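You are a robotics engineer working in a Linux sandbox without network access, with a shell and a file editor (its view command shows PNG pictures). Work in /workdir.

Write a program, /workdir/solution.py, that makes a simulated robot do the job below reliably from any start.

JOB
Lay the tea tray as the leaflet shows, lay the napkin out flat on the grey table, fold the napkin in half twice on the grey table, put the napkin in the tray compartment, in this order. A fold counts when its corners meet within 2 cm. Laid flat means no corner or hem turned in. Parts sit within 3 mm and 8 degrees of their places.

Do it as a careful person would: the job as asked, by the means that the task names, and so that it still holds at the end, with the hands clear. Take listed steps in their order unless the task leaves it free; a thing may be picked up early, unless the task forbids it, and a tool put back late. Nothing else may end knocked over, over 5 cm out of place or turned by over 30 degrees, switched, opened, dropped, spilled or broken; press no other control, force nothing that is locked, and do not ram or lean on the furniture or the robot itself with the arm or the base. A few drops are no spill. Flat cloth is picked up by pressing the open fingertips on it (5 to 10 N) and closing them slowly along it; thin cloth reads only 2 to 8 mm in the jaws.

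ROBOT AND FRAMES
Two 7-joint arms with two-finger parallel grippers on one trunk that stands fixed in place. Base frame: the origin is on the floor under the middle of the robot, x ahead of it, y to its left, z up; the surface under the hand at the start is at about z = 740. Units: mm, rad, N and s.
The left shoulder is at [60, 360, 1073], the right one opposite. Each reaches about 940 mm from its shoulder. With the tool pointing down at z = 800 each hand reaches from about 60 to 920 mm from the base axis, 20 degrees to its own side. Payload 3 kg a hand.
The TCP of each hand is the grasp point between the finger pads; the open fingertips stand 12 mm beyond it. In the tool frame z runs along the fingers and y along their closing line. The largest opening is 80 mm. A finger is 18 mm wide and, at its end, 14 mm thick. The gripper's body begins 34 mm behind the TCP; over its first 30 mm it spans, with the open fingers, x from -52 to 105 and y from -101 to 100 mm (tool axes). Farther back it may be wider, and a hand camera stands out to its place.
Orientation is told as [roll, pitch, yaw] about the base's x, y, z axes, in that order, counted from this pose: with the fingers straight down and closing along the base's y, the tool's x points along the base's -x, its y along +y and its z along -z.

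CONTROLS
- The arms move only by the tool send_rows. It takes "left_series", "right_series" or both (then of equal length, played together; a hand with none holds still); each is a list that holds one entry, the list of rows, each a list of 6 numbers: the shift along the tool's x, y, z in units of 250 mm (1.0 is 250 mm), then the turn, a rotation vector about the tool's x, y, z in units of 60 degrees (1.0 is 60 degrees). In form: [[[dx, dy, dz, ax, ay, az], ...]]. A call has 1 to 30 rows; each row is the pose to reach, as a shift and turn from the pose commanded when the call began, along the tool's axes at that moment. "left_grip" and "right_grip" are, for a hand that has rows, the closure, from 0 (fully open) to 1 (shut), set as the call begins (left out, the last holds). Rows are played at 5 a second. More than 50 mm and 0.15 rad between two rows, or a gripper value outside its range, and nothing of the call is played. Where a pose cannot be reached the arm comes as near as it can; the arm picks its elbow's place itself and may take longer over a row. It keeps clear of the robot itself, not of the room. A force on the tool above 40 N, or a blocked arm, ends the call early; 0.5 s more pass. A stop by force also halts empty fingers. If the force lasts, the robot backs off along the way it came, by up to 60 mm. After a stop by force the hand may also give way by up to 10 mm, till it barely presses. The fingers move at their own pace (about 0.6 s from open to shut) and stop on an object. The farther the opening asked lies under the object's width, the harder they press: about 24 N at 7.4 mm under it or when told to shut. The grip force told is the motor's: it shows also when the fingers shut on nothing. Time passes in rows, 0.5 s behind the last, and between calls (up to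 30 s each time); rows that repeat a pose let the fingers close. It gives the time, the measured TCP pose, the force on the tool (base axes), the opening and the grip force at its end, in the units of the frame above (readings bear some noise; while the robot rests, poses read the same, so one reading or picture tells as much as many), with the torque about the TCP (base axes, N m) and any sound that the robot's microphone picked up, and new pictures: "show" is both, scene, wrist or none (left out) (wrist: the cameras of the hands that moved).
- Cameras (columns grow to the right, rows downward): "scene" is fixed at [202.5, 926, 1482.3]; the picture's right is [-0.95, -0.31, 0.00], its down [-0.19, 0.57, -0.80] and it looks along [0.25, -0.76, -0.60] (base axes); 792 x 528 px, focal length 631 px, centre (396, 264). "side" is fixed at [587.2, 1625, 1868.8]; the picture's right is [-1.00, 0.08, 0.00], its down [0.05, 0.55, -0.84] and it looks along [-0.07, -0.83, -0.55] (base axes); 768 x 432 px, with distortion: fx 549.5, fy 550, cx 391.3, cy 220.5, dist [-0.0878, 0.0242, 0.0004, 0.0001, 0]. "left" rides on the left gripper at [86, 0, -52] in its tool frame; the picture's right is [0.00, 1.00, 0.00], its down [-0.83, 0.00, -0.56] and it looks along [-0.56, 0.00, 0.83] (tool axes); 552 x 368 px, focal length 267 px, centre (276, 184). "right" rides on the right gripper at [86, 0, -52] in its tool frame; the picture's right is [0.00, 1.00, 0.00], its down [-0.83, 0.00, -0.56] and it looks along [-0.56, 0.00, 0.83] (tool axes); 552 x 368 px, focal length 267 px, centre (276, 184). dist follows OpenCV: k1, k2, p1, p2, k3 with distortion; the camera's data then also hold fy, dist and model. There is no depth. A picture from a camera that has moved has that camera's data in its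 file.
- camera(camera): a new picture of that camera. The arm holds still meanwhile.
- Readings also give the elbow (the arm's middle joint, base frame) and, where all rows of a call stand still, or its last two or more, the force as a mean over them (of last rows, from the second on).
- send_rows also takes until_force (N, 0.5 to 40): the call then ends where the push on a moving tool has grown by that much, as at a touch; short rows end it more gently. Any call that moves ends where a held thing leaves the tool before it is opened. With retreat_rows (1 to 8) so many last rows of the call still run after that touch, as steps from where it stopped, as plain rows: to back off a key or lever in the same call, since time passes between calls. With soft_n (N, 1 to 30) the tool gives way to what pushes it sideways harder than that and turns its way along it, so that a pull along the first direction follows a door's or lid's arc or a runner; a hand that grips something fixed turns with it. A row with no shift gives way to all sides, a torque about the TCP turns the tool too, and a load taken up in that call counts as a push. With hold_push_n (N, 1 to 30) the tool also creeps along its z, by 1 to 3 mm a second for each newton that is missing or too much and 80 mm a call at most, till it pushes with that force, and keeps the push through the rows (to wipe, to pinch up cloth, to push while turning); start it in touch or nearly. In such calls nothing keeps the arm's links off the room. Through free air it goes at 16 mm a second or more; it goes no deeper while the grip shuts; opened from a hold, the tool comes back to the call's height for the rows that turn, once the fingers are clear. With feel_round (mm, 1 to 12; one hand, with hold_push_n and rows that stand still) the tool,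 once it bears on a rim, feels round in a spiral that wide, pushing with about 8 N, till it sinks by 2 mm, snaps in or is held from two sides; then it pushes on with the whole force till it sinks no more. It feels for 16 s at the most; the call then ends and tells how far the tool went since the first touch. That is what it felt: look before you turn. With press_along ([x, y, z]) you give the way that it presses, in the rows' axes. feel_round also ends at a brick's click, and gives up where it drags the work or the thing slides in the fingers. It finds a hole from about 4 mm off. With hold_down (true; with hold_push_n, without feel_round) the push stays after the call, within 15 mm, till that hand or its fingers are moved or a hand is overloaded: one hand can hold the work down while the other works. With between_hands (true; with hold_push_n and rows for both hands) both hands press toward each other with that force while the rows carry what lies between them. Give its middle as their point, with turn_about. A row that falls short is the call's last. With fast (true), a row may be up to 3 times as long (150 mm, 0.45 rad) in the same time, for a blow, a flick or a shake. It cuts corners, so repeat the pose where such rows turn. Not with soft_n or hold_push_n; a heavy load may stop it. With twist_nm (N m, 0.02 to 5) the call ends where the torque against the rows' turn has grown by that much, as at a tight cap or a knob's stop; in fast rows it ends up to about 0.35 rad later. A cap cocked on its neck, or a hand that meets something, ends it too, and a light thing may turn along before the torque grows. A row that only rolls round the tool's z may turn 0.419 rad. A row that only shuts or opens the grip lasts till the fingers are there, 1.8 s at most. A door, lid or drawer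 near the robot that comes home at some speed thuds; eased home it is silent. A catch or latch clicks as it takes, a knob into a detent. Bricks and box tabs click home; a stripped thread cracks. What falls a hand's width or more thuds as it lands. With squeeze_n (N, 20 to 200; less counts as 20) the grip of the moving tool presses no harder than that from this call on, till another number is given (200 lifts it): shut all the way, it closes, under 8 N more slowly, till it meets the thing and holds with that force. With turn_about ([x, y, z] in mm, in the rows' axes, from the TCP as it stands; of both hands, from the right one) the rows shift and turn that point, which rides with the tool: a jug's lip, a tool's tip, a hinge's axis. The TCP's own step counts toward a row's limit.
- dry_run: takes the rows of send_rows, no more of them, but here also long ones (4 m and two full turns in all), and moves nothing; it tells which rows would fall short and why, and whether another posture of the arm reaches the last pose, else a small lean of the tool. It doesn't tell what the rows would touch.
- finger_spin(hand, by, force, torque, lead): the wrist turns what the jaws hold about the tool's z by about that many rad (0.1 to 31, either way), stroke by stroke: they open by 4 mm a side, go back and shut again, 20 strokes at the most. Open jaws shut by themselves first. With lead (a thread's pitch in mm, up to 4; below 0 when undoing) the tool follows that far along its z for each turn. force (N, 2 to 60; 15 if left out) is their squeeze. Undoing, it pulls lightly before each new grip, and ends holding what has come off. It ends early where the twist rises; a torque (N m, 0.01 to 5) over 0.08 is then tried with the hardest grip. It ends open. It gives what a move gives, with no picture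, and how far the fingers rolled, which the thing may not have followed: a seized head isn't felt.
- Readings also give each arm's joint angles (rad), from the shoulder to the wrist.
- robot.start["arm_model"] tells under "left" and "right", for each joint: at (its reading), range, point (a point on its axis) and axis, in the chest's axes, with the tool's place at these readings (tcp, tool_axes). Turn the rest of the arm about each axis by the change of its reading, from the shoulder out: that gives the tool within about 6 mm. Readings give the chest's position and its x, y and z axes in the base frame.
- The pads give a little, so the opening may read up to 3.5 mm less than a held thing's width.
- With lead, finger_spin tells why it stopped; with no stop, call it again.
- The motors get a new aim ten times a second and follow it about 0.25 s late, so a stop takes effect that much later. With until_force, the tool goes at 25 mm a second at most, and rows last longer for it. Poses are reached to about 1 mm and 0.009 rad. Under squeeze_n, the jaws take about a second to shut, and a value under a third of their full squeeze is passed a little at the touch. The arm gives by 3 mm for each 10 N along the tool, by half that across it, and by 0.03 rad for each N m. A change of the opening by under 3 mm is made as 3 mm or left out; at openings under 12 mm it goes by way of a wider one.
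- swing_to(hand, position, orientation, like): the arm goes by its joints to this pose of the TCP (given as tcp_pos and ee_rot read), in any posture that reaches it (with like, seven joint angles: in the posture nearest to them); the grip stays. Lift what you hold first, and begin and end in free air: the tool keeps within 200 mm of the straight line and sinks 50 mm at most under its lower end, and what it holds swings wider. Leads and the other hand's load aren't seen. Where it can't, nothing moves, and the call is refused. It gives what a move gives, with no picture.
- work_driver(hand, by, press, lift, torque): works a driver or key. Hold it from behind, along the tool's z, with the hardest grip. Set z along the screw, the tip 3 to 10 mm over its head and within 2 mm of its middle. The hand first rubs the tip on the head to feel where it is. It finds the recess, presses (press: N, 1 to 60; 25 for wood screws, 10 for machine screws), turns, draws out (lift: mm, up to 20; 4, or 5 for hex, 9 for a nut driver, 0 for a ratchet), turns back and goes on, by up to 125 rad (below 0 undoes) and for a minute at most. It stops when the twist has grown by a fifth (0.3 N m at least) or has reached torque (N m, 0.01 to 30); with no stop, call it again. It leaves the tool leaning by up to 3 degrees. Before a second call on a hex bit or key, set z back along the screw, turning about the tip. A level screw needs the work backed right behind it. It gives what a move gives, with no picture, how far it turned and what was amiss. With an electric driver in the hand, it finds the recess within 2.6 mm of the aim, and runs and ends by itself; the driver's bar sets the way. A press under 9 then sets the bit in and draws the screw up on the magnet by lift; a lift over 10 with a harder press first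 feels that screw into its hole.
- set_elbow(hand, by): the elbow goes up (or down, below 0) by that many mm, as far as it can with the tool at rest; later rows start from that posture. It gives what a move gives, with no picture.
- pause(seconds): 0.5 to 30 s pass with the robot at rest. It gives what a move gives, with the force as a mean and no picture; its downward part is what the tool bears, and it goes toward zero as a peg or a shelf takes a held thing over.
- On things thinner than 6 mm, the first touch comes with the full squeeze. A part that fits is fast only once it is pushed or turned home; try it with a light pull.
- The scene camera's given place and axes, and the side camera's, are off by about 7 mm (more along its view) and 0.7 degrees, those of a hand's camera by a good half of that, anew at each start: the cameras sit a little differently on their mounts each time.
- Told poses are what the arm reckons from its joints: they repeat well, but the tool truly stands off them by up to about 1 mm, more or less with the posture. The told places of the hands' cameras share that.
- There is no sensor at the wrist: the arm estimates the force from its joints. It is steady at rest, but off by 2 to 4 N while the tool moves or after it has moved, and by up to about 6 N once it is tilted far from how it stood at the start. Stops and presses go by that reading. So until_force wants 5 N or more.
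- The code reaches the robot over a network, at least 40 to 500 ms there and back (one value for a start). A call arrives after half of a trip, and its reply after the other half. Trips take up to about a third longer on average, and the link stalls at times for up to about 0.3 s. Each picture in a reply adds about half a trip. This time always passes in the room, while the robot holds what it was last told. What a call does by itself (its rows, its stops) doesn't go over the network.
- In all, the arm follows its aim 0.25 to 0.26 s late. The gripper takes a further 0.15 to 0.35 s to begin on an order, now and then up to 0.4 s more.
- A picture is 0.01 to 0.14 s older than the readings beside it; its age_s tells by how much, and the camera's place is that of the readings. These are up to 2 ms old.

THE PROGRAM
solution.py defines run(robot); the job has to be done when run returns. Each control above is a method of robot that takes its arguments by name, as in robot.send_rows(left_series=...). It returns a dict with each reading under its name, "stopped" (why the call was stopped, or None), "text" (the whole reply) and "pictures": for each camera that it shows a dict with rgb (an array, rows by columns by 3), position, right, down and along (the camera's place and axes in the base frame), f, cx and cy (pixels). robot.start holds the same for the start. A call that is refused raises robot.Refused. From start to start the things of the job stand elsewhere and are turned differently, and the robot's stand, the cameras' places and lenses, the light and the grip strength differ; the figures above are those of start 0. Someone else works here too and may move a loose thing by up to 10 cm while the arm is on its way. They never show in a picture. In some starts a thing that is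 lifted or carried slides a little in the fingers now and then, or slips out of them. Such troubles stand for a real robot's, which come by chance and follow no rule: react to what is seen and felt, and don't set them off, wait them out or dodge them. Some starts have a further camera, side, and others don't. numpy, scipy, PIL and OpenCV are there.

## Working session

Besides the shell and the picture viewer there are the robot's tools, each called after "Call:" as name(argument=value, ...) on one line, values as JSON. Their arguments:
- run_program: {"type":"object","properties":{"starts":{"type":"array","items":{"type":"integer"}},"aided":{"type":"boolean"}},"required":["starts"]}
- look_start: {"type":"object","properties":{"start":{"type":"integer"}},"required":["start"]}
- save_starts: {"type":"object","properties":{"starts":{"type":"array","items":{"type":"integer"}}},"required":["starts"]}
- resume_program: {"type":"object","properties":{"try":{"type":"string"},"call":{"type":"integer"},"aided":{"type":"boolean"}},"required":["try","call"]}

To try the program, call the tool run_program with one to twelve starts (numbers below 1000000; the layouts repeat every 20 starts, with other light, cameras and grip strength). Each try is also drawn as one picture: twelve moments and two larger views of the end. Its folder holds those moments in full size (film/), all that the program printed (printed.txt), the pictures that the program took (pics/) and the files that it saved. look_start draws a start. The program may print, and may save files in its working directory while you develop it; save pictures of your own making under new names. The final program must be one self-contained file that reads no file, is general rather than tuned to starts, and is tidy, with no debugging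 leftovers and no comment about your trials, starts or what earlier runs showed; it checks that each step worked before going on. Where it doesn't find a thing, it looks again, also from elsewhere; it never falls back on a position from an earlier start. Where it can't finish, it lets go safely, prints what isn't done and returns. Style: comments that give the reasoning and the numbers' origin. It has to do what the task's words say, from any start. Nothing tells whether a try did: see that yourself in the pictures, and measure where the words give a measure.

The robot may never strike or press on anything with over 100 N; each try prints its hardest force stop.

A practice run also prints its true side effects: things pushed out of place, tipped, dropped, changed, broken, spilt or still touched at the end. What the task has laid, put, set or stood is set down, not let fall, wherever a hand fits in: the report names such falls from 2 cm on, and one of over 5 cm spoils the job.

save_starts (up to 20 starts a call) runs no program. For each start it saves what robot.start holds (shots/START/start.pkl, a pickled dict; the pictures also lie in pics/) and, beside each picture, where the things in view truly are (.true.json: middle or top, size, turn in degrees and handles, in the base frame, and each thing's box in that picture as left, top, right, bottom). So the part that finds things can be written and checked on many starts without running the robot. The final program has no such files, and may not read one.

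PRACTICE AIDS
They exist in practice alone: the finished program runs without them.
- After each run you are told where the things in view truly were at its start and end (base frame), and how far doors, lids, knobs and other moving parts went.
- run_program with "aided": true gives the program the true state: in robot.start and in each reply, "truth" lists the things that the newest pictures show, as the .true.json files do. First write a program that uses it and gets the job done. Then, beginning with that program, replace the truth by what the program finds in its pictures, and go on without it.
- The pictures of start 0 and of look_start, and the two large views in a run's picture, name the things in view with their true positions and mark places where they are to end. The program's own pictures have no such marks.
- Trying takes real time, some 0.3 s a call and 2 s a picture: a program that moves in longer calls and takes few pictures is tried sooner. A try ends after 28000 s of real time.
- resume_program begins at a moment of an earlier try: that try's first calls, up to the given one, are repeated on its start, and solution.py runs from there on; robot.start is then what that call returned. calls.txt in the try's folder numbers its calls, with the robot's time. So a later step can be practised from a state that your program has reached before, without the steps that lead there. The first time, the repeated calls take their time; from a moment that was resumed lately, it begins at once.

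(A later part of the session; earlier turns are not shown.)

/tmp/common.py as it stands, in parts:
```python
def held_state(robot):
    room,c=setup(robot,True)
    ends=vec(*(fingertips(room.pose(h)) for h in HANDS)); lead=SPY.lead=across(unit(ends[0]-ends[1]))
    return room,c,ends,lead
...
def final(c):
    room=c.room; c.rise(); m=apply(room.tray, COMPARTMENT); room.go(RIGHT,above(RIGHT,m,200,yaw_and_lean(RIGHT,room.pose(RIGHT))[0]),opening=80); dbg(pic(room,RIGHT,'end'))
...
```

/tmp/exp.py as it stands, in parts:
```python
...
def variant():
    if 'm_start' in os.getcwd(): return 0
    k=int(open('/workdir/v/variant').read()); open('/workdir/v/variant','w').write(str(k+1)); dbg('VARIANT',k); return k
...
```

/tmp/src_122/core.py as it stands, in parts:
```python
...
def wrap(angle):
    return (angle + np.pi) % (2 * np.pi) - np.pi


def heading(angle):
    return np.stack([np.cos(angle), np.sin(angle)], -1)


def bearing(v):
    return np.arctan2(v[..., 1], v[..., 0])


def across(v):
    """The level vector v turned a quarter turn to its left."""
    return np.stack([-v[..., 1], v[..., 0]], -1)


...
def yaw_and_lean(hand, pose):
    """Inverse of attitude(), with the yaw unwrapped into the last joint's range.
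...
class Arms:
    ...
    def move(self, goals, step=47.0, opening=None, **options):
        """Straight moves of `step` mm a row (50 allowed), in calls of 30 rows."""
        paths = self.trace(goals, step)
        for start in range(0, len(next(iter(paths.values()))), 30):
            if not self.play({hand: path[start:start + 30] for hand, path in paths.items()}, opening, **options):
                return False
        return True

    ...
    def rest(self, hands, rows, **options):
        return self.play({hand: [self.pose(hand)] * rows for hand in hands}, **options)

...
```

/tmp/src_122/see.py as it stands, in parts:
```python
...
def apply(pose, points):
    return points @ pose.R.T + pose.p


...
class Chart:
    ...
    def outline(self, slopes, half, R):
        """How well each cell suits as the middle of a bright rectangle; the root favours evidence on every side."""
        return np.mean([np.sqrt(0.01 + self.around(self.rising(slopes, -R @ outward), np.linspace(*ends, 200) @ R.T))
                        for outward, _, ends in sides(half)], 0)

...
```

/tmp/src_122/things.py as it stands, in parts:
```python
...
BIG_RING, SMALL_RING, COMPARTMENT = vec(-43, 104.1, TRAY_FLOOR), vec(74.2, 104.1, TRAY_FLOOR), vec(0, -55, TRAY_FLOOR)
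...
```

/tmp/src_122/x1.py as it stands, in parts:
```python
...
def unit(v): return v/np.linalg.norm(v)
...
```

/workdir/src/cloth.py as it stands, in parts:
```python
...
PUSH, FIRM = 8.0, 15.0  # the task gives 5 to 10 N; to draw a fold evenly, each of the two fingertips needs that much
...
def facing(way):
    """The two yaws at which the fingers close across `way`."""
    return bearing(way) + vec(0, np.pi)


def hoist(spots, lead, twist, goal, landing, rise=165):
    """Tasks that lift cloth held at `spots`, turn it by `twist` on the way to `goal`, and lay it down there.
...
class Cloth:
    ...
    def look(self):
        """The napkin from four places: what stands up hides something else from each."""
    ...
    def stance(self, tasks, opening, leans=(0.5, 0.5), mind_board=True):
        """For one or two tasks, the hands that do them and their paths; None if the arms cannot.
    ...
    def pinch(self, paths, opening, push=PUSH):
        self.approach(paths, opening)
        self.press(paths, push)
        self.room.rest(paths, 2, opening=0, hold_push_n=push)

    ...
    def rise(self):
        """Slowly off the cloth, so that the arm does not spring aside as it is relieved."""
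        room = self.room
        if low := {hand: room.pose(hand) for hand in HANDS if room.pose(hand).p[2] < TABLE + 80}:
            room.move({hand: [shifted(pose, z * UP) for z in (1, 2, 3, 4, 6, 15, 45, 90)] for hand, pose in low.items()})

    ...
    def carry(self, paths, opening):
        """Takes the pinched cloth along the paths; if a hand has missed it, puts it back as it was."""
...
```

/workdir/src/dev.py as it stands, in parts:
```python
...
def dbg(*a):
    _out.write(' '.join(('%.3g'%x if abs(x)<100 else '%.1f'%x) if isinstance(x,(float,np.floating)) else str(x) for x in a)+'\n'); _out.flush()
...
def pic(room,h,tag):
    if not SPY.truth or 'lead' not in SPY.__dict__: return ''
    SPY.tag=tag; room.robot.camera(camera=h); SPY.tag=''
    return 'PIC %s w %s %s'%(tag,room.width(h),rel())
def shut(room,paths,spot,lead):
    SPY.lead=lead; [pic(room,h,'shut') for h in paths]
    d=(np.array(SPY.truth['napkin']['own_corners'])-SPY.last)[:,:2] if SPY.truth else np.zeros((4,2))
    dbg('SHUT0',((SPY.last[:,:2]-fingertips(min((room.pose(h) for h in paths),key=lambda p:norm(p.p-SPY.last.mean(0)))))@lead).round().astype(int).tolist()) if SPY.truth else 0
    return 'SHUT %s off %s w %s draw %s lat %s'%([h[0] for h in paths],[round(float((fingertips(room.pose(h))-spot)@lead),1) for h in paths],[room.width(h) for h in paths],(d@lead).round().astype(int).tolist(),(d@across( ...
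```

```bash
cd /workdir; cat lg.sh x.sh src/xl.py; ls -d runs/13* tries/13* 2>/dev/null; ./lg.sh 130_start4 "PIC" 200; ./lg.sh 129_start4 "PIC\|REL\|SHUT" 200; sed -n 268,284p src/cloth.py
```

```text
#!/bin/bash
# lg.sh RUN_startN [grep pattern]
grep -v '^  #\|   spot' /workdir/runs/$1/out.txt | sed 's/array//g; s/np.float64//g; s/  */ /g; s/\(\.[0-9][0-9]\)[0-9]*/\1/g; s/\[ /[/g' | grep -E "${2:-.}" | cut -c1-${3:-190}
#!/bin/bash
# usage: x.sh < experiment ; builds solution.py from all modules + helpers + experiment + harness
cd /workdir; cat src/xl.py - > /tmp/exp.py; ./build.sh /tmp/exp.py
echo 0 > /workdir/v/variant; chmod 666 /workdir/v/variant

import os,re,glob,json
START=int(os.getcwd().split('start')[-1]) if 'start' in os.getcwd() else 0
def setup(robot,parts=True):
    room=Room(robot)
    for f in sorted(glob.glob('/workdir/runs/*_start%d/out.txt'%START)):
        for l in open(f):
            if l.startswith('MOUNT'): room.mount[l.split()[1]]=vec(*re.search(r'\[(.*?)\]',l).group(1).split())/[1,1,1,57,57,57]
    if len(room.mount)<2: room.mount={}; room.survey()
    else:
        for h in HANDS: dbg('MOUNT',h,room.mount[h]*[1,1,1,57,57,57])
    T=json.load(open('/workdir/truth.json'))[str(START%20)]
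    P=lambda n,dy=0:Pose(at(T[n].get('centre',T[n].get('top')),740),turn(np.radians(T[n]['yaw']+dy)*UP))
    room.table=P('grey table',-90); room.tray=P('tea tray'); room.leaflet=P('leaflet',90)
    if 'white parts board' in T: room.board=P('white parts board',90)
    if parts:
        for p in SEATS:
            if parts==2: room.parts[p]=room.seat(p)
            elif _NAMES[p.name] in T: room.parts[p]=shifted(P(_NAMES[p.name]),8*UP)
    room.napkin=vec(T['napkin']['centre']); c=Cloth(room)
    c.choose_place()
    return room,c
def home(room):
    for h in HANDS: room.swing(h,LOOKOUT[h])
def variant():
    if 'm_start' in os.getcwd(): return 0
    k=int(open('/workdir/v/variant').read()); open('/workdir/v/variant','w').write(str(k+1)); dbg('VARIANT',k); return k
runs/130_start4
PIC half w 2.5 REL back [6, 2, 4, -13] side [-4, -4, 3, 5] max 21 top 870 open 0.18
PIC hang w 2.5 HANG [130, 123, 115, 126]
PIC land w 2.5 HANG [130, 124, 115, 126]
PIC down w 2.5 REL back [8, 2, 2, -11] side [-5, -4, 4, 5] max 21 top 782 open 0.24
PIC end w 39.6 REL back [7, 1, 3, -11] side [-5, -4, 4, 5] max 21 top 760 open 0.26
        self.room.rest(paths, 4, hold_push_n=6)
        self.slide({hand: shifted(path[-1], vec(40, 0, 0)) for hand in paths}, 6)
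        # Pushed any farther the cloth would crumple, so it is towed the rest of the way by its far part.
        way = (path[0].p - path[-1].p)[:2] - vec(40, 0)
        if tow := self.stance([stroke(fingertips(path[-1]) + vec(40 + 190, 0), way, facing(way))], opening):
            self.rise()
            self.drag(tow, opening)

    def skim(self, paths, opening):
        """Strokes outward just above the cloth, which catches only what stands up from it."""
        self.approach(paths, opening)
        self.room.move({hand: [path[0], path[0], path[-1]] for hand, path in paths.items()}, step=6)

    def tweak(self, paths, opening):
        """Pinches up a ridge across a fold, which makes a small flap spring out, and spreads the ridge again."""
        self.pinch(paths, opening)
        self.room.move({hand: [shifted(path[0], z * UP) for z in (25, 25, 4, 1, -1)] for hand, path in paths.items()}, step=10)
```

```bash
cd /workdir; cat src/core.py
```

```text
import itertools
from collections import Counter, namedtuple

import cv2
import numpy as np
from scipy import ndimage
from scipy.optimize import least_squares
from scipy.spatial import cKDTree
from scipy.spatial.transform import Rotation

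# ---------------------------------------------------------------- geometry

LEFT, RIGHT = HANDS = ("left", "right")
OTHER = {LEFT: RIGHT, RIGHT: LEFT}
SIDE = {LEFT: 1.0, RIGHT: -1.0}
UP = np.array([0.0, 0.0, 1.0])
FINGERS_DOWN = np.diag([-1.0, 1.0, -1.0])  # tool axes at roll = pitch = yaw = 0
TABLE = 740.0  # height of the table top, as told
Pose = namedtuple("Pose", "p R")


class Failed(Exception):
    """A step that cannot be completed; the text says why."""


def vec(*values):
    return np.array(values, float)


def norm(v):
    return np.linalg.norm(v, axis=-1)


def unit(v):
    return v / np.maximum(norm(v), 1e-9)[..., None]


def wrap(angle):
    return (angle + np.pi) % (2 * np.pi) - np.pi


def heading(angle):
    return np.stack([np.cos(angle), np.sin(angle)], -1)


def bearing(v):
    return np.arctan2(v[..., 1], v[..., 0])


def across(v):
    """The level vector v turned a quarter turn to its left."""
    return np.stack([-v[..., 1], v[..., 0]], -1)


def at(xy, z):
    xy = np.asarray(xy, float)[..., :2]
    return np.concatenate([xy, np.broadcast_to(z, xy.shape[:-1])[..., None]], -1)


def turn(rotation_vector):
    return Rotation.from_rotvec(rotation_vector).as_matrix()


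def tipped(lean):
    """Rotation that tips the vertical toward `lean`, by the length of `lean` in rad."""
    return turn([-lean[1], lean[0], 0.0])


def lean_of(axis):
    return heading(bearing(axis)) * np.arccos(np.clip(axis[2], -1, 1))


def attitude(yaw, lean=(0.0, 0.0)):
    """Tool axes: fingers down, turned by `yaw`, then the wrist tipped toward `lean`."""
    return tipped(lean) @ turn(yaw * UP) @ FINGERS_DOWN


def shifted(pose, by):
    return Pose(pose.p + by, pose.R)


def drawn_back(pose, by):
    return shifted(pose, -by * pose.R[:, 2])


# ---------------------------------------------------------------- arms

SHOULDER = {hand: vec(60, 360 * SIDE[hand], 1073) for hand in HANDS}
# From arm_model: the wrist lies 207 mm behind the TCP, and the last joint turns
# 2.86 rad either way from a middle that is 0.785 rad inward of the arm's bearing.
WRIST_BACK, YAW_SPAN, YAW_MIDDLE = 207.0, 2.86, 0.785
TIP = 12.0  # fingertips beyond the TCP


def yaw_and_lean(hand, pose):
    """Inverse of attitude(), with the yaw unwrapped into the last joint's range.

    Also gives how far that yaw is from the middle of the range.
    """
    lean = lean_of(-pose.R[:, 2])
    yaw = bearing((tipped(lean).T @ pose.R @ FINGERS_DOWN)[:, 0])
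    wrist = pose.p - WRIST_BACK * pose.R[:, 2]
    middle = bearing(wrist - SHOULDER[hand]) - SIDE[hand] * YAW_MIDDLE
    return middle + wrap(yaw - middle), lean, abs(wrap(yaw - middle))


def wrist_of(hand, pose):
    """Where the forearm ends, and how steeply it runs down to there with the elbow up.

    From arm_model: the upper arm is 327 mm long, the forearm 393 mm, and it ends 88 mm off the tool's axis.
    """
    z, out = pose.R[:, 2], drawn_back(pose, WRIST_BACK).p - SHOULDER[hand]
    radial = unit(at(out, 0))
    wrist = out - 88 * unit(radial - (radial @ z) * z)
    span = np.clip(norm(wrist), 100, 719)
    return SHOULDER[hand] + wrist, np.arccos((span ** 2 + 393 ** 2 - 327 ** 2) / (2 * 393 * span)) - np.arcsin(unit(wrist)[2])


def comfort(hand, pose):
    """How far within the arm's reach a pose is: below 0 it is out of reach, from 1 on easy.

    The elbow's range lets the wrist be 213 to 719 mm from the shoulder. The wrist
    bends back by 0.58 rad from the forearm's end, which is itself bent by 0.21 rad.
    """
    (wrist, slope), z = wrist_of(hand, pose), pose.R[:, 2]
    out = wrist - SHOULDER[hand]
    bend = np.arctan2(-z[2], unit(at(out, 0)) @ z) - slope - 0.21
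    return min((norm(out) - 225) / 60, (700 - norm(out)) / 60, (bend + 0.45) / 0.3,
               (YAW_SPAN - 0.2 - yaw_and_lean(hand, pose)[2]) / 0.6, 1)


def between(hand, a, b, shares):
    """Poses part of the way from a to b, turning the way round that the last joint allows."""
    (yaw_a, lean_a, _), (yaw_b, lean_b, _) = yaw_and_lean(hand, a), yaw_and_lean(hand, b)
    return [Pose(a.p + s * (b.p - a.p), attitude(yaw_a + s * (yaw_b - yaw_a), lean_a + s * (lean_b - lean_a)))
            for s in shares]


def rows_needed(hand, a, b, step):
    (yaw_a, lean_a, _), (yaw_b, lean_b, _) = yaw_and_lean(hand, a), yaw_and_lean(hand, b)
    angle = np.hypot(abs(yaw_b - yaw_a) + 0.4 * norm(lean_b - lean_a), norm(lean_b - lean_a))
    return int(max(norm(b.p - a.p) / step, angle / 0.14)) + 1  # a row may turn 0.15 rad


class Arms:
    """Moves the two hands through poses given in the base frame."""

    def __init__(self, robot):
        self.robot = robot
        self.reading = robot.start

    def pose(self, hand):
        R = Rotation.from_euler("xyz", self.reading[hand + "_ee_rot"]).as_matrix() @ FINGERS_DOWN
        return Pose(vec(*self.reading[hand + "_tcp_pos"]), R)

    def width(self, hand):
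        return self.reading[hand + "_width"]

    def force(self, hand):
        return vec(*self.reading.get(hand + "_mean force", self.reading[hand + "_force"]))

    def series(self, paths):
        arguments = {}
        for hand, path in paths.items():
            now = self.pose(hand)
            arguments[hand + "_series"] = [[
                [*(now.R.T @ (pose.p - now.p) / 250),
                 *(Rotation.from_matrix(now.R.T @ pose.R).as_rotvec() / (np.pi / 3))] for pose in path]]
        return arguments

    def play(self, paths, opening=None, **options):
        """One call of send_rows. True if it was neither stopped nor fell short."""
        arguments = self.series(paths)
        if opening is not None:
            arguments.update({hand + "_grip": float(np.clip(1 - opening / 80, 0, 1)) for hand in paths})
        self.reading = self.robot.send_rows(**arguments, **options)
        return self.reading["stopped"] is None and not any("out of reach" in key for key in self.reading)

    def trace(self, goals, step):
        """Rows through each hand's waypoints; the hands pass their waypoints together."""
        goals = {hand: [goal] if isinstance(goal, Pose) else list(goal) for hand, goal in goals.items()}
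        paths = {hand: [self.pose(hand)] for hand in goals}
        for leg in zip(*goals.values()):
            count = max(rows_needed(hand, paths[hand][-1], goal, step) for hand, goal in zip(goals, leg))
            for hand, goal in zip(goals, leg):
                paths[hand] += between(hand, paths[hand][-1], goal, np.arange(1, count + 1) / count)
        return {hand: path[1:] for hand, path in paths.items()}

    def move(self, goals, step=47.0, opening=None, **options):
        """Straight moves of `step` mm a row (50 allowed), in calls of 30 rows."""
        paths = self.trace(goals, step)
        for start in range(0, len(next(iter(paths.values()))), 30):
            if not self.play({hand: path[start:start + 30] for hand, path in paths.items()}, opening, **options):
                return False
        return True

    def shift(self, hands, by, **options):
        return self.move({hand: shifted(self.pose(hand), by) for hand in hands}, **options)

    def rest(self, hands, rows, **options):
        return self.play({hand: [self.pose(hand)] * rows for hand in hands}, **options)

    def swing(self, hand, goal):
        """By the joints to `goal`, in the posture nearest to the plain one with the elbow up."""
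        azimuth, yaw = bearing(goal.p - SHOULDER[hand]), yaw_and_lean(hand, goal)[0]
        try:
            self.reading = self.robot.swing_to(
                hand=hand, position=goal.p.tolist(),
                like=[-SIDE[hand] * azimuth, 0.3, 0.0, 2.0, 0.0, 0.8, SIDE[hand] * (yaw - azimuth)],
                orientation=Rotation.from_matrix(goal.R @ FINGERS_DOWN).as_euler("xyz").tolist())
        except self.robot.Refused:
            return False
        return self.reading["stopped"] is None
```

```bash
cd /workdir; cat > /tmp/e4.py <<'E'
def run(robot):
    room,c,ends,lead=held_state(robot); side=across(lead)   # toward left hand = crease side
    v=variant()
    room.rest(HANDS,3,opening=60); c.rise(); s=c.look(); side=unit(ends[0]-ends[1])
    a,b=s.outline@lead,s.outline@side
    if v<2:
        diag=unit(lead+side); tip=s.outline[np.argmax(s.outline@diag)]
        spot=tip-(20 if v==0 else 22)*diag; opening=50 if v==0 else 70; yaws=facing(across(diag)) if v==0 else facing(diag)
        e=115-22
    else:
        diag=unit(lead-side); hem=b.min()+12; spine=a[abs(b-hem)<10].max()
        spot=(spine-22)*lead+hem*side; opening=56; yaws=facing(across(lead)); e=115-25
    landing=[(-150,270),(-150,190),(-50,115),(e-20,50),(e+8,25),(e+8,12),(e+5,8)]
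    best=None
    for twist in sorted(wrap(bearing(room.tray.R[:,0])+np.arange(4)*np.pi/2-bearing(lead)),key=abs):
        [task]=hoist(spot[None],diag,twist,apply(room.tray,COMPARTMENT),landing,270)
        if paths:=c.stance([task._replace(yaws=yaws)],opening): break
    way=heading(bearing(diag)+twist); [(h,path)]=paths.items(); dbg('PIC plan',h,twist,way,yaw_and_lean(h,path[0]))
    c.pinch(paths,opening,FIRM); dbg(shut(room,paths,spot,lead))
    c.carry({h:path[:-2]},opening); SPY.lead=heading(bearing(lead)+twist)
    room.move({h:path[-2:]},step=6); dbg(pic(room,h,'down'))
    room.rest([h],4,opening=opening); dbg(pic(room,h,'open'))
    final(c)
E
cat /tmp/common.py /tmp/e4.py | ./x.sh
```

```text
2156 solution.py
```

Call:
resume_program(try="129_start4", call=188, aided=true)

```text
start 4: the program ran to its end; ended at 387 s after 12 calls; force stops 0; side effects: none; picture: runs/131_start4/film.png
truly, at the start (base frame, mm): tea tray middle [487.0, -267.0, 752.0], turned -155.0 degrees; clay teapot middle [574.0, 445.0, 779.0], turned -70.0 degrees; tea infuser middle [434.0, 510.0, 773.0], turned -89.0 degrees; teapot lid middle [435.0, 426.0, 763.0], turned -89.0 degrees; cup saucer middle [319.0, 388.0, 756.0], turned 29.0 degrees; tea cup middle [351.0, 514.0, 769.0], turned -89.0 degrees; napkin middle [508.0, 66.0, 761.0], its own corners [[414.0, 42.0, 741.0], [453.0, 141.0, 741.0], [524.0, 125.0, 743.0], [541.0, -47.0, 741.0]], 28% lying open; grey table top [585.0, 58.0, 740.0], turned 90.0 degrees; tray compartment top [464.0, -217.0, 748.0], turned -155.0 degrees; leaflet middle [809.0, 93.0, 873.0], turned -90.0 degrees
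truly, at the end (base frame, mm): tea tray middle [487.0, -267.0, 752.0], turned -155.0 degrees; clay teapot middle [574.0, 445.0, 779.0], turned -70.0 degrees; tea infuser middle [434.0, 510.0, 773.0], turned -89.0 degrees; teapot lid middle [435.0, 426.0, 763.0], turned -89.0 degrees; cup saucer middle [319.0, 388.0, 756.0], turned 29.0 degrees; tea cup middle [351.0, 514.0, 769.0], turned -89.0 degrees; napkin middle [519.0, 63.0, 743.0], its own corners [[601.0, -12.0, 741.0], [596.0, -12.0, 743.0], [597.0, -20.0, 746.0], [582.0, -20.0, 741.0]], 26% lying open; grey table top [585.0, 58.0, 740.0], turned 90.0 degrees; tray compartment top [464.0, -217.0, 748.0], turned -155.0 degrees; leaflet middle [809.0, 93.0, 873.0], turned -90.0 degrees; white parts board middle [449.0, 469.0, 744.0], turned -89.0 degrees
         ^^^^^^^^^^^
AttributeError: 'NoneType' object has no attribute 'items'
```

Call:
resume_program(try="129_start4", call=188, aided=true)

```text
start 4: the program ran to its end; ended at 388 s after 12 calls; force stops 0; side effects: none; picture: runs/132_start4/film.png
truly, at the start (base frame, mm): tea tray middle [487.0, -267.0, 752.0], turned -155.0 degrees; clay teapot middle [574.0, 445.0, 779.0], turned -70.0 degrees; tea infuser middle [434.0, 510.0, 773.0], turned -89.0 degrees; teapot lid middle [435.0, 426.0, 763.0], turned -89.0 degrees; cup saucer middle [319.0, 388.0, 756.0], turned 29.0 degrees; tea cup middle [351.0, 514.0, 769.0], turned -89.0 degrees; napkin middle [508.0, 66.0, 761.0], its own corners [[414.0, 42.0, 741.0], [453.0, 141.0, 741.0], [524.0, 125.0, 743.0], [541.0, -47.0, 741.0]], 28% lying open; grey table top [585.0, 58.0, 740.0], turned 90.0 degrees; tray compartment top [464.0, -217.0, 748.0], turned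 -155.0 degrees; leaflet middle [809.0, 93.0, 873.0], turned -90.0 degrees
truly, at the end (base frame, mm): tea tray middle [487.0, -267.0, 752.0], turned -155.0 degrees; clay teapot middle [574.0, 445.0, 779.0], turned -70.0 degrees; tea infuser middle [434.0, 510.0, 773.0], turned -89.0 degrees; teapot lid middle [435.0, 426.0, 763.0], turned -89.0 degrees; cup saucer middle [319.0, 388.0, 756.0], turned 29.0 degrees; tea cup middle [351.0, 514.0, 769.0], turned -89.0 degrees; napkin middle [519.0, 63.0, 743.0], its own corners [[601.0, -12.0, 741.0], [596.0, -12.0, 743.0], [597.0, -20.0, 746.0], [582.0, -20.0, 741.0]], 26% lying open; grey table top [585.0, 58.0, 740.0], turned 90.0 degrees; tray compartment top [464.0, -217.0, 748.0], turned -155.0 degrees; leaflet middle [809.0, 93.0, 873.0], turned -90.0 degrees; white parts board middle [449.0, 469.0, 744.0], turned -89.0 degrees
         ^^^^^^^^^^^
AttributeError: 'NoneType' object has no attribute 'items'
```

Call:
resume_program(try="129_start4", call=188, aided=true)

```text
start 4: the program ran to its end; ended at 387 s after 12 calls; force stops 0; side effects: none; picture: runs/133_start4/film.png
truly, at the start (base frame, mm): tea tray middle [487.0, -267.0, 752.0], turned -155.0 degrees; clay teapot middle [574.0, 445.0, 779.0], turned -70.0 degrees; tea infuser middle [434.0, 510.0, 773.0], turned -89.0 degrees; teapot lid middle [435.0, 426.0, 763.0], turned -89.0 degrees; cup saucer middle [319.0, 388.0, 756.0], turned 29.0 degrees; tea cup middle [351.0, 514.0, 769.0], turned -89.0 degrees; napkin middle [508.0, 66.0, 761.0], its own corners [[414.0, 42.0, 741.0], [453.0, 141.0, 741.0], [524.0, 125.0, 743.0], [541.0, -47.0, 741.0]], 28% lying open; grey table top [585.0, 58.0, 740.0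], turned 90.0 degrees; tray compartment top [464.0, -217.0, 748.0], turned -155.0 degrees; leaflet middle [809.0, 93.0, 873.0], turned -90.0 degrees
truly, at the end (base frame, mm): tea tray middle [487.0, -267.0, 752.0], turned -155.0 degrees; clay teapot middle [574.0, 445.0, 779.0], turned -70.0 degrees; tea infuser middle [434.0, 510.0, 773.0], turned -89.0 degrees; teapot lid middle [435.0, 426.0, 763.0], turned -89.0 degrees; cup saucer middle [319.0, 388.0, 756.0], turned 29.0 degrees; tea cup middle [351.0, 514.0, 769.0], turned -89.0 degrees; napkin middle [519.0, 63.0, 743.0], its own corners [[601.0, -12.0, 741.0], [596.0, -12.0, 743.0], [597.0, -20.0, 746.0], [582.0, -20.0, 741.0]], 26% lying open; grey table top [585.0, 58.0, 740.0], turned 90.0 degrees; tray compartment top [464.0, -217.0, 748.0], turned -155.0 degrees; leaflet middle [809.0, 93.0, 873.0], turned -90.0 degrees; white parts board middle [449.0, 469.0, 744.0], turned -89.0 degrees
         ^^^^^^^^^^^
AttributeError: 'NoneType' object has no attribute 'items'
```

```bash
cd /workdir; for r in 131 132 133; do ./lg.sh ${r}_start4 "PIC|REL|SHUT |Error|FAIL" 200; echo; done
```

```text
REL back [7, 2, 3, -12] side [-4, -4, 4, 4] max 21 top 760 open 0.26
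 way=heading(bearing(diag)+twist); [(h,path)]=paths.items(); dbg('PIC plan',h,twist,way,yaw_and_lean(h,path[0]))
AttributeError: 'NoneType' object has no attribute 'items'

REL back [7, 2, 3, -12] side [-4, -4, 4, 4] max 21 top 760 open 0.26
 way=heading(bearing(diag)+twist); [(h,path)]=paths.items(); dbg('PIC plan',h,twist,way,yaw_and_lean(h,path[0]))
AttributeError: 'NoneType' object has no attribute 'items'

REL back [7, 2, 3, -12] side [-4, -4, 4, 4] max 21 top 760 open 0.26
 way=heading(bearing(diag)+twist); [(h,path)]=paths.items(); dbg('PIC plan',h,twist,way,yaw_and_lean(h,path[0]))
AttributeError: 'NoneType' object has no attribute 'items'
```

```bash
cd /workdir; ./lg.sh 129_start4 "PIC|REL|SHUT " 200 | tail -12; tail -12 runs/129_start4/calls.txt | cut -c1-150; grep -n "^  #" runs/129_start4/out.txt | tail -12 | cut -c1-230; cat /tmp/e2.py 2>/dev/null | head -30
```

```text
SHUT ['r', 'l'] off [1.8, 1.1] w [2.9, 2.5] draw [-32, 28, 32, -27] lat [7, 2, 3, 2]
PIC lift w 2.9 REL1 [1, -1] [3, 7]
PIC hang w 2.9 HANG [168, 166, 161, 160]
PIC down w 2.9 REL back [2, 2, 3, -8] side [-1, -5, 4, 3] max 13 top 777 open 0.23
PIC open w 59.8 REL back [3, 3, 2, -8] side [-1, -5, 4, 3] max 13 top 761 open 0.26
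180 351.7 s send_rows
181 352.0 s camera
182 352.5 s camera
183 353.0 s camera
184 354.6 s send_rows
185 354.9 s camera
186 357.4 s send_rows
187 357.7 s camera
188 364.3 s send_rows
189 364.6 s camera
190 367.0 s send_rows
191 367.3 s camera
42:  #29 send_rows {'right_grip': 1.0, 'left_grip': 1.0}  L[470.0,143.5,767.1][0.0,-0.36,-1.03] w2.5 F[0.11,0.66,0.71] R[540.9,24.0,765.7][0.0,0.0,2.11] w2.9 F[-0.47,-0.55,0.05] t351.7   rt72 
43:  #30 camera {'camera': 'right'}    rt73 
45:  #31 camera {'camera': 'right'}    rt74 
46:  #32 camera {'camera': 'left'}    rt76 
49:  #33 send_rows   L[469.1,142.9,786.2][0.0,-0.36,-1.03] w2.5 F[-1.0,-1.6,0.3] R[541.5,24.1,783.2][0.0,-0.0,2.12] w2.9 F[0.1,1.3,-0.4] t354.6   rt80 
50:  #34 camera {'camera': 'right'}    rt82 
52:  #35 send_rows   L[469.7,143.8,920.7][-0.0,-0.36,-1.03] w2.5 F[-0.7,0.3,0.3] R[541.5,23.8,917.9][0.0,-0.0,2.11] w2.9 F[-0.3,0.3,-1.5] t357.4   rt89 
53:  #36 camera {'camera': 'right'}    rt90 
55:  #37 send_rows   L[463.7,137.7,771.6][0.0,-0.36,-1.57] w2.5 F[0.1,-1.6,1.3] R[463.7,-2.0,769.7][-0.0,0.0,1.57] w2.9 F[-0.1,0.8,1.6] t364.3   rt109 
57:  #38 camera {'camera': 'right'}    rt110 
59:  #39 send_rows {'right_grip': 0.25, 'left_grip': 0.25}  L[463.6,137.5,771.5][0.0,-0.36,-1.57] w59.8 F[-0.04,-1.42,1.19] R[463.6,-2.2,768.8][-0.0,0.0,1.57] w59.8 F[-0.28,0.14,0.13] t367.0   rt115 
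60:  #40 camera {'camera': 'right'}    rt116 
def pinch_double(self, paths):
    room = self.room; SPY.lead=across(unit(fingertips(paths[LEFT][0])-fingertips(paths[RIGHT][0])))
    def note(tag):
        pic(room,RIGHT,tag); dbg('STAGE',tag,room.width(RIGHT),((corners()-fingertips(room.pose(RIGHT)))@SPY.lead).round())
    self.approach(paths, PINCH_OPENING); note('s0')
    for wide, narrow in GATHERS:
        room.rest(paths, 3, opening=wide)
        self.press(paths, FIRM); note('sp')
        room.rest(paths, 2, opening=narrow, hold_push_n=FIRM); note('sg')
        room.move({hand: [shifted(room.pose(hand), z * UP) for z in (2, 4, 6, 9, 14)] for hand in paths})
    room.move({hand: [shifted(path[0], GRIP_AT * UP)] * 2 for hand, path in paths.items()}); note('su')
    room.rest(paths, 4, opening=0); note('sc')
Cloth.pinch_double=pinch_double
def run(robot):
    global GATHERS
    GATHERS=((43,29),(64,30))
    room,c=setup(robot,True)
    c.second_fold(c.look())
```

```bash
cd /workdir; cat src/cloth_eye.py
```

```text
# ---------------------------------------------------------------- seeing the napkin

NAPKIN, PITCH = 315.0, 52.5  # length of its sides, and the distance between its pale stripes
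Flaw = namedtuple("Flaw", "hem width spot outward")
DIAGONALS = vec([1, 1], [-1, 1], [-1, -1], [1, -1])  # far left, near left, near right, far right
Corner = namedtuple("Corner", "tip inward sure")


def line_through(points):
    """A point and the direction of the best line through these points, and how far they stray from it."""
    middle = points.mean(0)
    _, spread, axes = np.linalg.svd(points - middle, full_matrices=False)
    return middle, axes[0] * np.sign(axes[0] @ (points[-1] - points[0])), spread[1] / np.sqrt(len(points))


class Sheet:
    """The napkin as it lies, from views on either side of it."""

    def __init__(self, views, middle, ground=TABLE):
        self.level = ground + 1
        self.chart = chart = Chart(middle, vec(330, 380), 1.0)
        yellow = [chart.lay(view, view.colour("yellow"), self.level) for view in views]
        # What stands up shows at a different place in each view, so only what all of them show is under the cloth.
        mask = grown(grown(mean_seen(np.where(np.isnan(yellow), np.nan, np.greater(yellow, 0.5))) > 0.9, 7), -7)
        contours = cv2.findContours(mask.astype(np.uint8), cv2.RETR_EXTERNAL, cv2.CHAIN_APPROX_NONE)[0]
        if max(map(cv2.contourArea, contours), default=0) < 0.05 * NAPKIN ** 2:  # a heap covers a quarter
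            raise Failed("the napkin is not to be seen")
        contour = max(contours, key=cv2.contourArea)
        self.mask = cv2.drawContours(np.zeros(mask.shape, np.uint8), [contour], 0, 1, -1) > 0
        ring = ndimage.gaussian_filter1d(contour[:, 0, ::-1] * chart.cell + chart.origin, 1.5, axis=0, mode="wrap")
        walked = np.cumsum(norm(ring - np.roll(ring, 1, 0)))
        self.outline = np.column_stack([np.interp(np.arange(1, walked[-1]), walked, column) for column in ring.T])  # anticlockwise, 1 mm apart
        self.spread = self.mask.sum() * (chart.cell / NAPKIN) ** 2
        self.middle = chart.points[self.mask].mean(0)
        self.views = views = [view for view in views if view.shows(at(self.middle, self.level))] or views
        self.plain = [np.nanpercentile(chart.lay(view, view.saturation, self.level)[self.mask], 60) for view in views]
        self.depth = ndimage.distance_transform_edt(self.mask)
        self.handles = self.find_handles()
        self.tips = vec(*(corner.tip for corner in self.handles))
        self.skew = norm(self.tips[0] - self.tips[2]) - norm(self.tips[1] - self.tips[3])

    def paleness(self, points, outward):
        """0 on plain yellow, 0.5 on a stripe and 1 on the table, in the two views taken farthest `outward`."""
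        points = at(points, self.level)
        order = sorted(zip(self.views, self.plain), key=lambda pair: (
            pair[0].shows(points).mean() > 0.9, pair[0].camera.p[:2] @ outward), reverse=True)
        return np.array([np.clip(1 - sample(view.saturation, view.project(points)) / plain, 0, 1) for view, plain in order[:2]])

    def corner_at(self, index):
        """The corner that the outline makes here, and how sure it is that this is one of the napkin's own.

        Those are square and plain, and along their hems the first stripe comes after a whole pitch.
        """
        tip = self.outline[index]
        ahead, back = (line_through(self.outline.take(index + way * np.arange(3, 18), 0, mode="wrap"))[1] for way in (1, -1))
        angle = (bearing(back) - bearing(ahead)) % (2 * np.pi)
        inward, striped, plain = heading(bearing(ahead) + angle / 2), [], []
        for way in (1, -1):
            start, along, stray = line_through(self.outline.take(index + way * np.arange(8, 48), 0, mode="wrap"))
            within, start = way * across(along), start + along * ((tip - start) @ along)
            hem = self.paleness(start + np.arange(9, 60)[:, None, None] * along + vec(9, 11, 13)[:, None] * within, -within).mean(-1).min(0)
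            striped.append(np.clip((hem[36:].max() - hem[:29].max()) / 0.3, -1, 1) * np.clip(2.5 - stray, 0, 1))
            cell = self.paleness(start + box(range(9, 30, 2), range(9, 20, 2)) @ vec(along, within), -along - within)
            plain.append(np.clip(1.5 - cell.max(1).min() / 0.25, 0, 1))
        sure = np.max(np.multiply(striped, plain) * np.minimum(1 + np.flip(striped), 1)) * np.clip((2.35 - angle) / 0.45, 0, 1)
        return Corner(tip, inward, max(sure, 0.6 * np.clip((1.45 - angle) / 0.3, 0, 1)))

    def corners(self):
        """Where the outline turns most sharply, anticlockwise."""
        ahead, back = (bearing(np.roll(self.outline, -14 * way, 0) - self.outline) for way in (1, -1))
        angles = (back - ahead) % (2 * np.pi)
        sharpest = angles == ndimage.minimum_filter1d(angles, 25, mode="wrap")
        return [self.corner_at(index) for index in np.flatnonzero(sharpest & (angles < 2.95))]

    def find_handles(self):
        """Four corners to spread it by, in the order of DIAGONALS: those that span most, by preference its own."""
        corners = self.corners()
        tips, _, sure = map(np.array, zip(*corners))
        fours = np.array(list(itertools.combinations(range(len(corners)), 4)))
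        a, b, c, d = tips[fours.T]
        four = fours[np.argmax(np.sum(across(c - a) * (d - b), 1) * np.prod(1 + 0.6 * sure[fours], 1))]
        four = max((np.roll(four, k) for k in range(4)), key=lambda order: np.sum(tips[order] * DIAGONALS))
        return [corners[k] for k in four]

    def foothold(self, point, depth=12):
        """The nearest spot that is at least `depth` within the outline."""
        spots = self.chart.points[self.depth > depth]
        return spots[norm(spots - point).argmin()]

    def mirror_line(self, side):
        """Points, 1 mm apart, along the fold that halves the side after corner `side`."""
        a, b, c, d = np.roll(self.tips, -side, 0)
        breadth, length = a + d - b - c, c + d - a - b
        line = unit(norm(length) * length - norm(breadth) * across(breadth))
        return self.tips.mean(0) + np.arange(-200, 200)[:, None] * line

    def within(self, line):
        """The points of a line at which a finger, 18 mm wide, stands wholly on the cloth."""
        return line[self.chart.read(self.depth, line) > 11]

    def flaws(self):
        """Places on the outline where cloth is missing: between the hem and its first stripe, or from the width."""
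        depths = np.arange(-40, 400)
        for a, b, c, d in (np.roll(self.tips, -side, 0) for side in range(4)):
            steps = np.arange(4, max(norm(b - a) - 3, 5), 3)
            shares = steps[:, None] / norm(b - a)
            ways = unit((1 - shares) * (d - a) + shares * (c - b))
            strip = (a + shares * (b - a))[:, None] + depths[:, None] * ways[:, None]
            cloth = self.chart.read(self.mask, strip) > 0.5
            pale = ndimage.uniform_filter(self.paleness(strip[:, :180], -ways.mean(0)).mean(0), (7, 3), mode="nearest")
            edges = np.minimum(cloth.argmax(1), 110)
            hems = PITCH - 15 - vec(*(profile[edge + 15:edge + 64].argmax() for profile, edge in zip(pale, edges)))
            hems -= np.clip(np.percentile(hems, 30), -3, 3)  # the pattern is 2.5 mm off the napkin's middle
            widths = (NAPKIN - len(depths) + edges + cloth[:, ::-1].argmax(1)) * (np.minimum(steps, steps[::-1]) > 30)
            yield from (Flaw(hem, width, points[edge], -way)
                        for hem, width, points, edge, way in zip(hems, widths, strip, edges, ways) if hem > 7 or width > 9)
```

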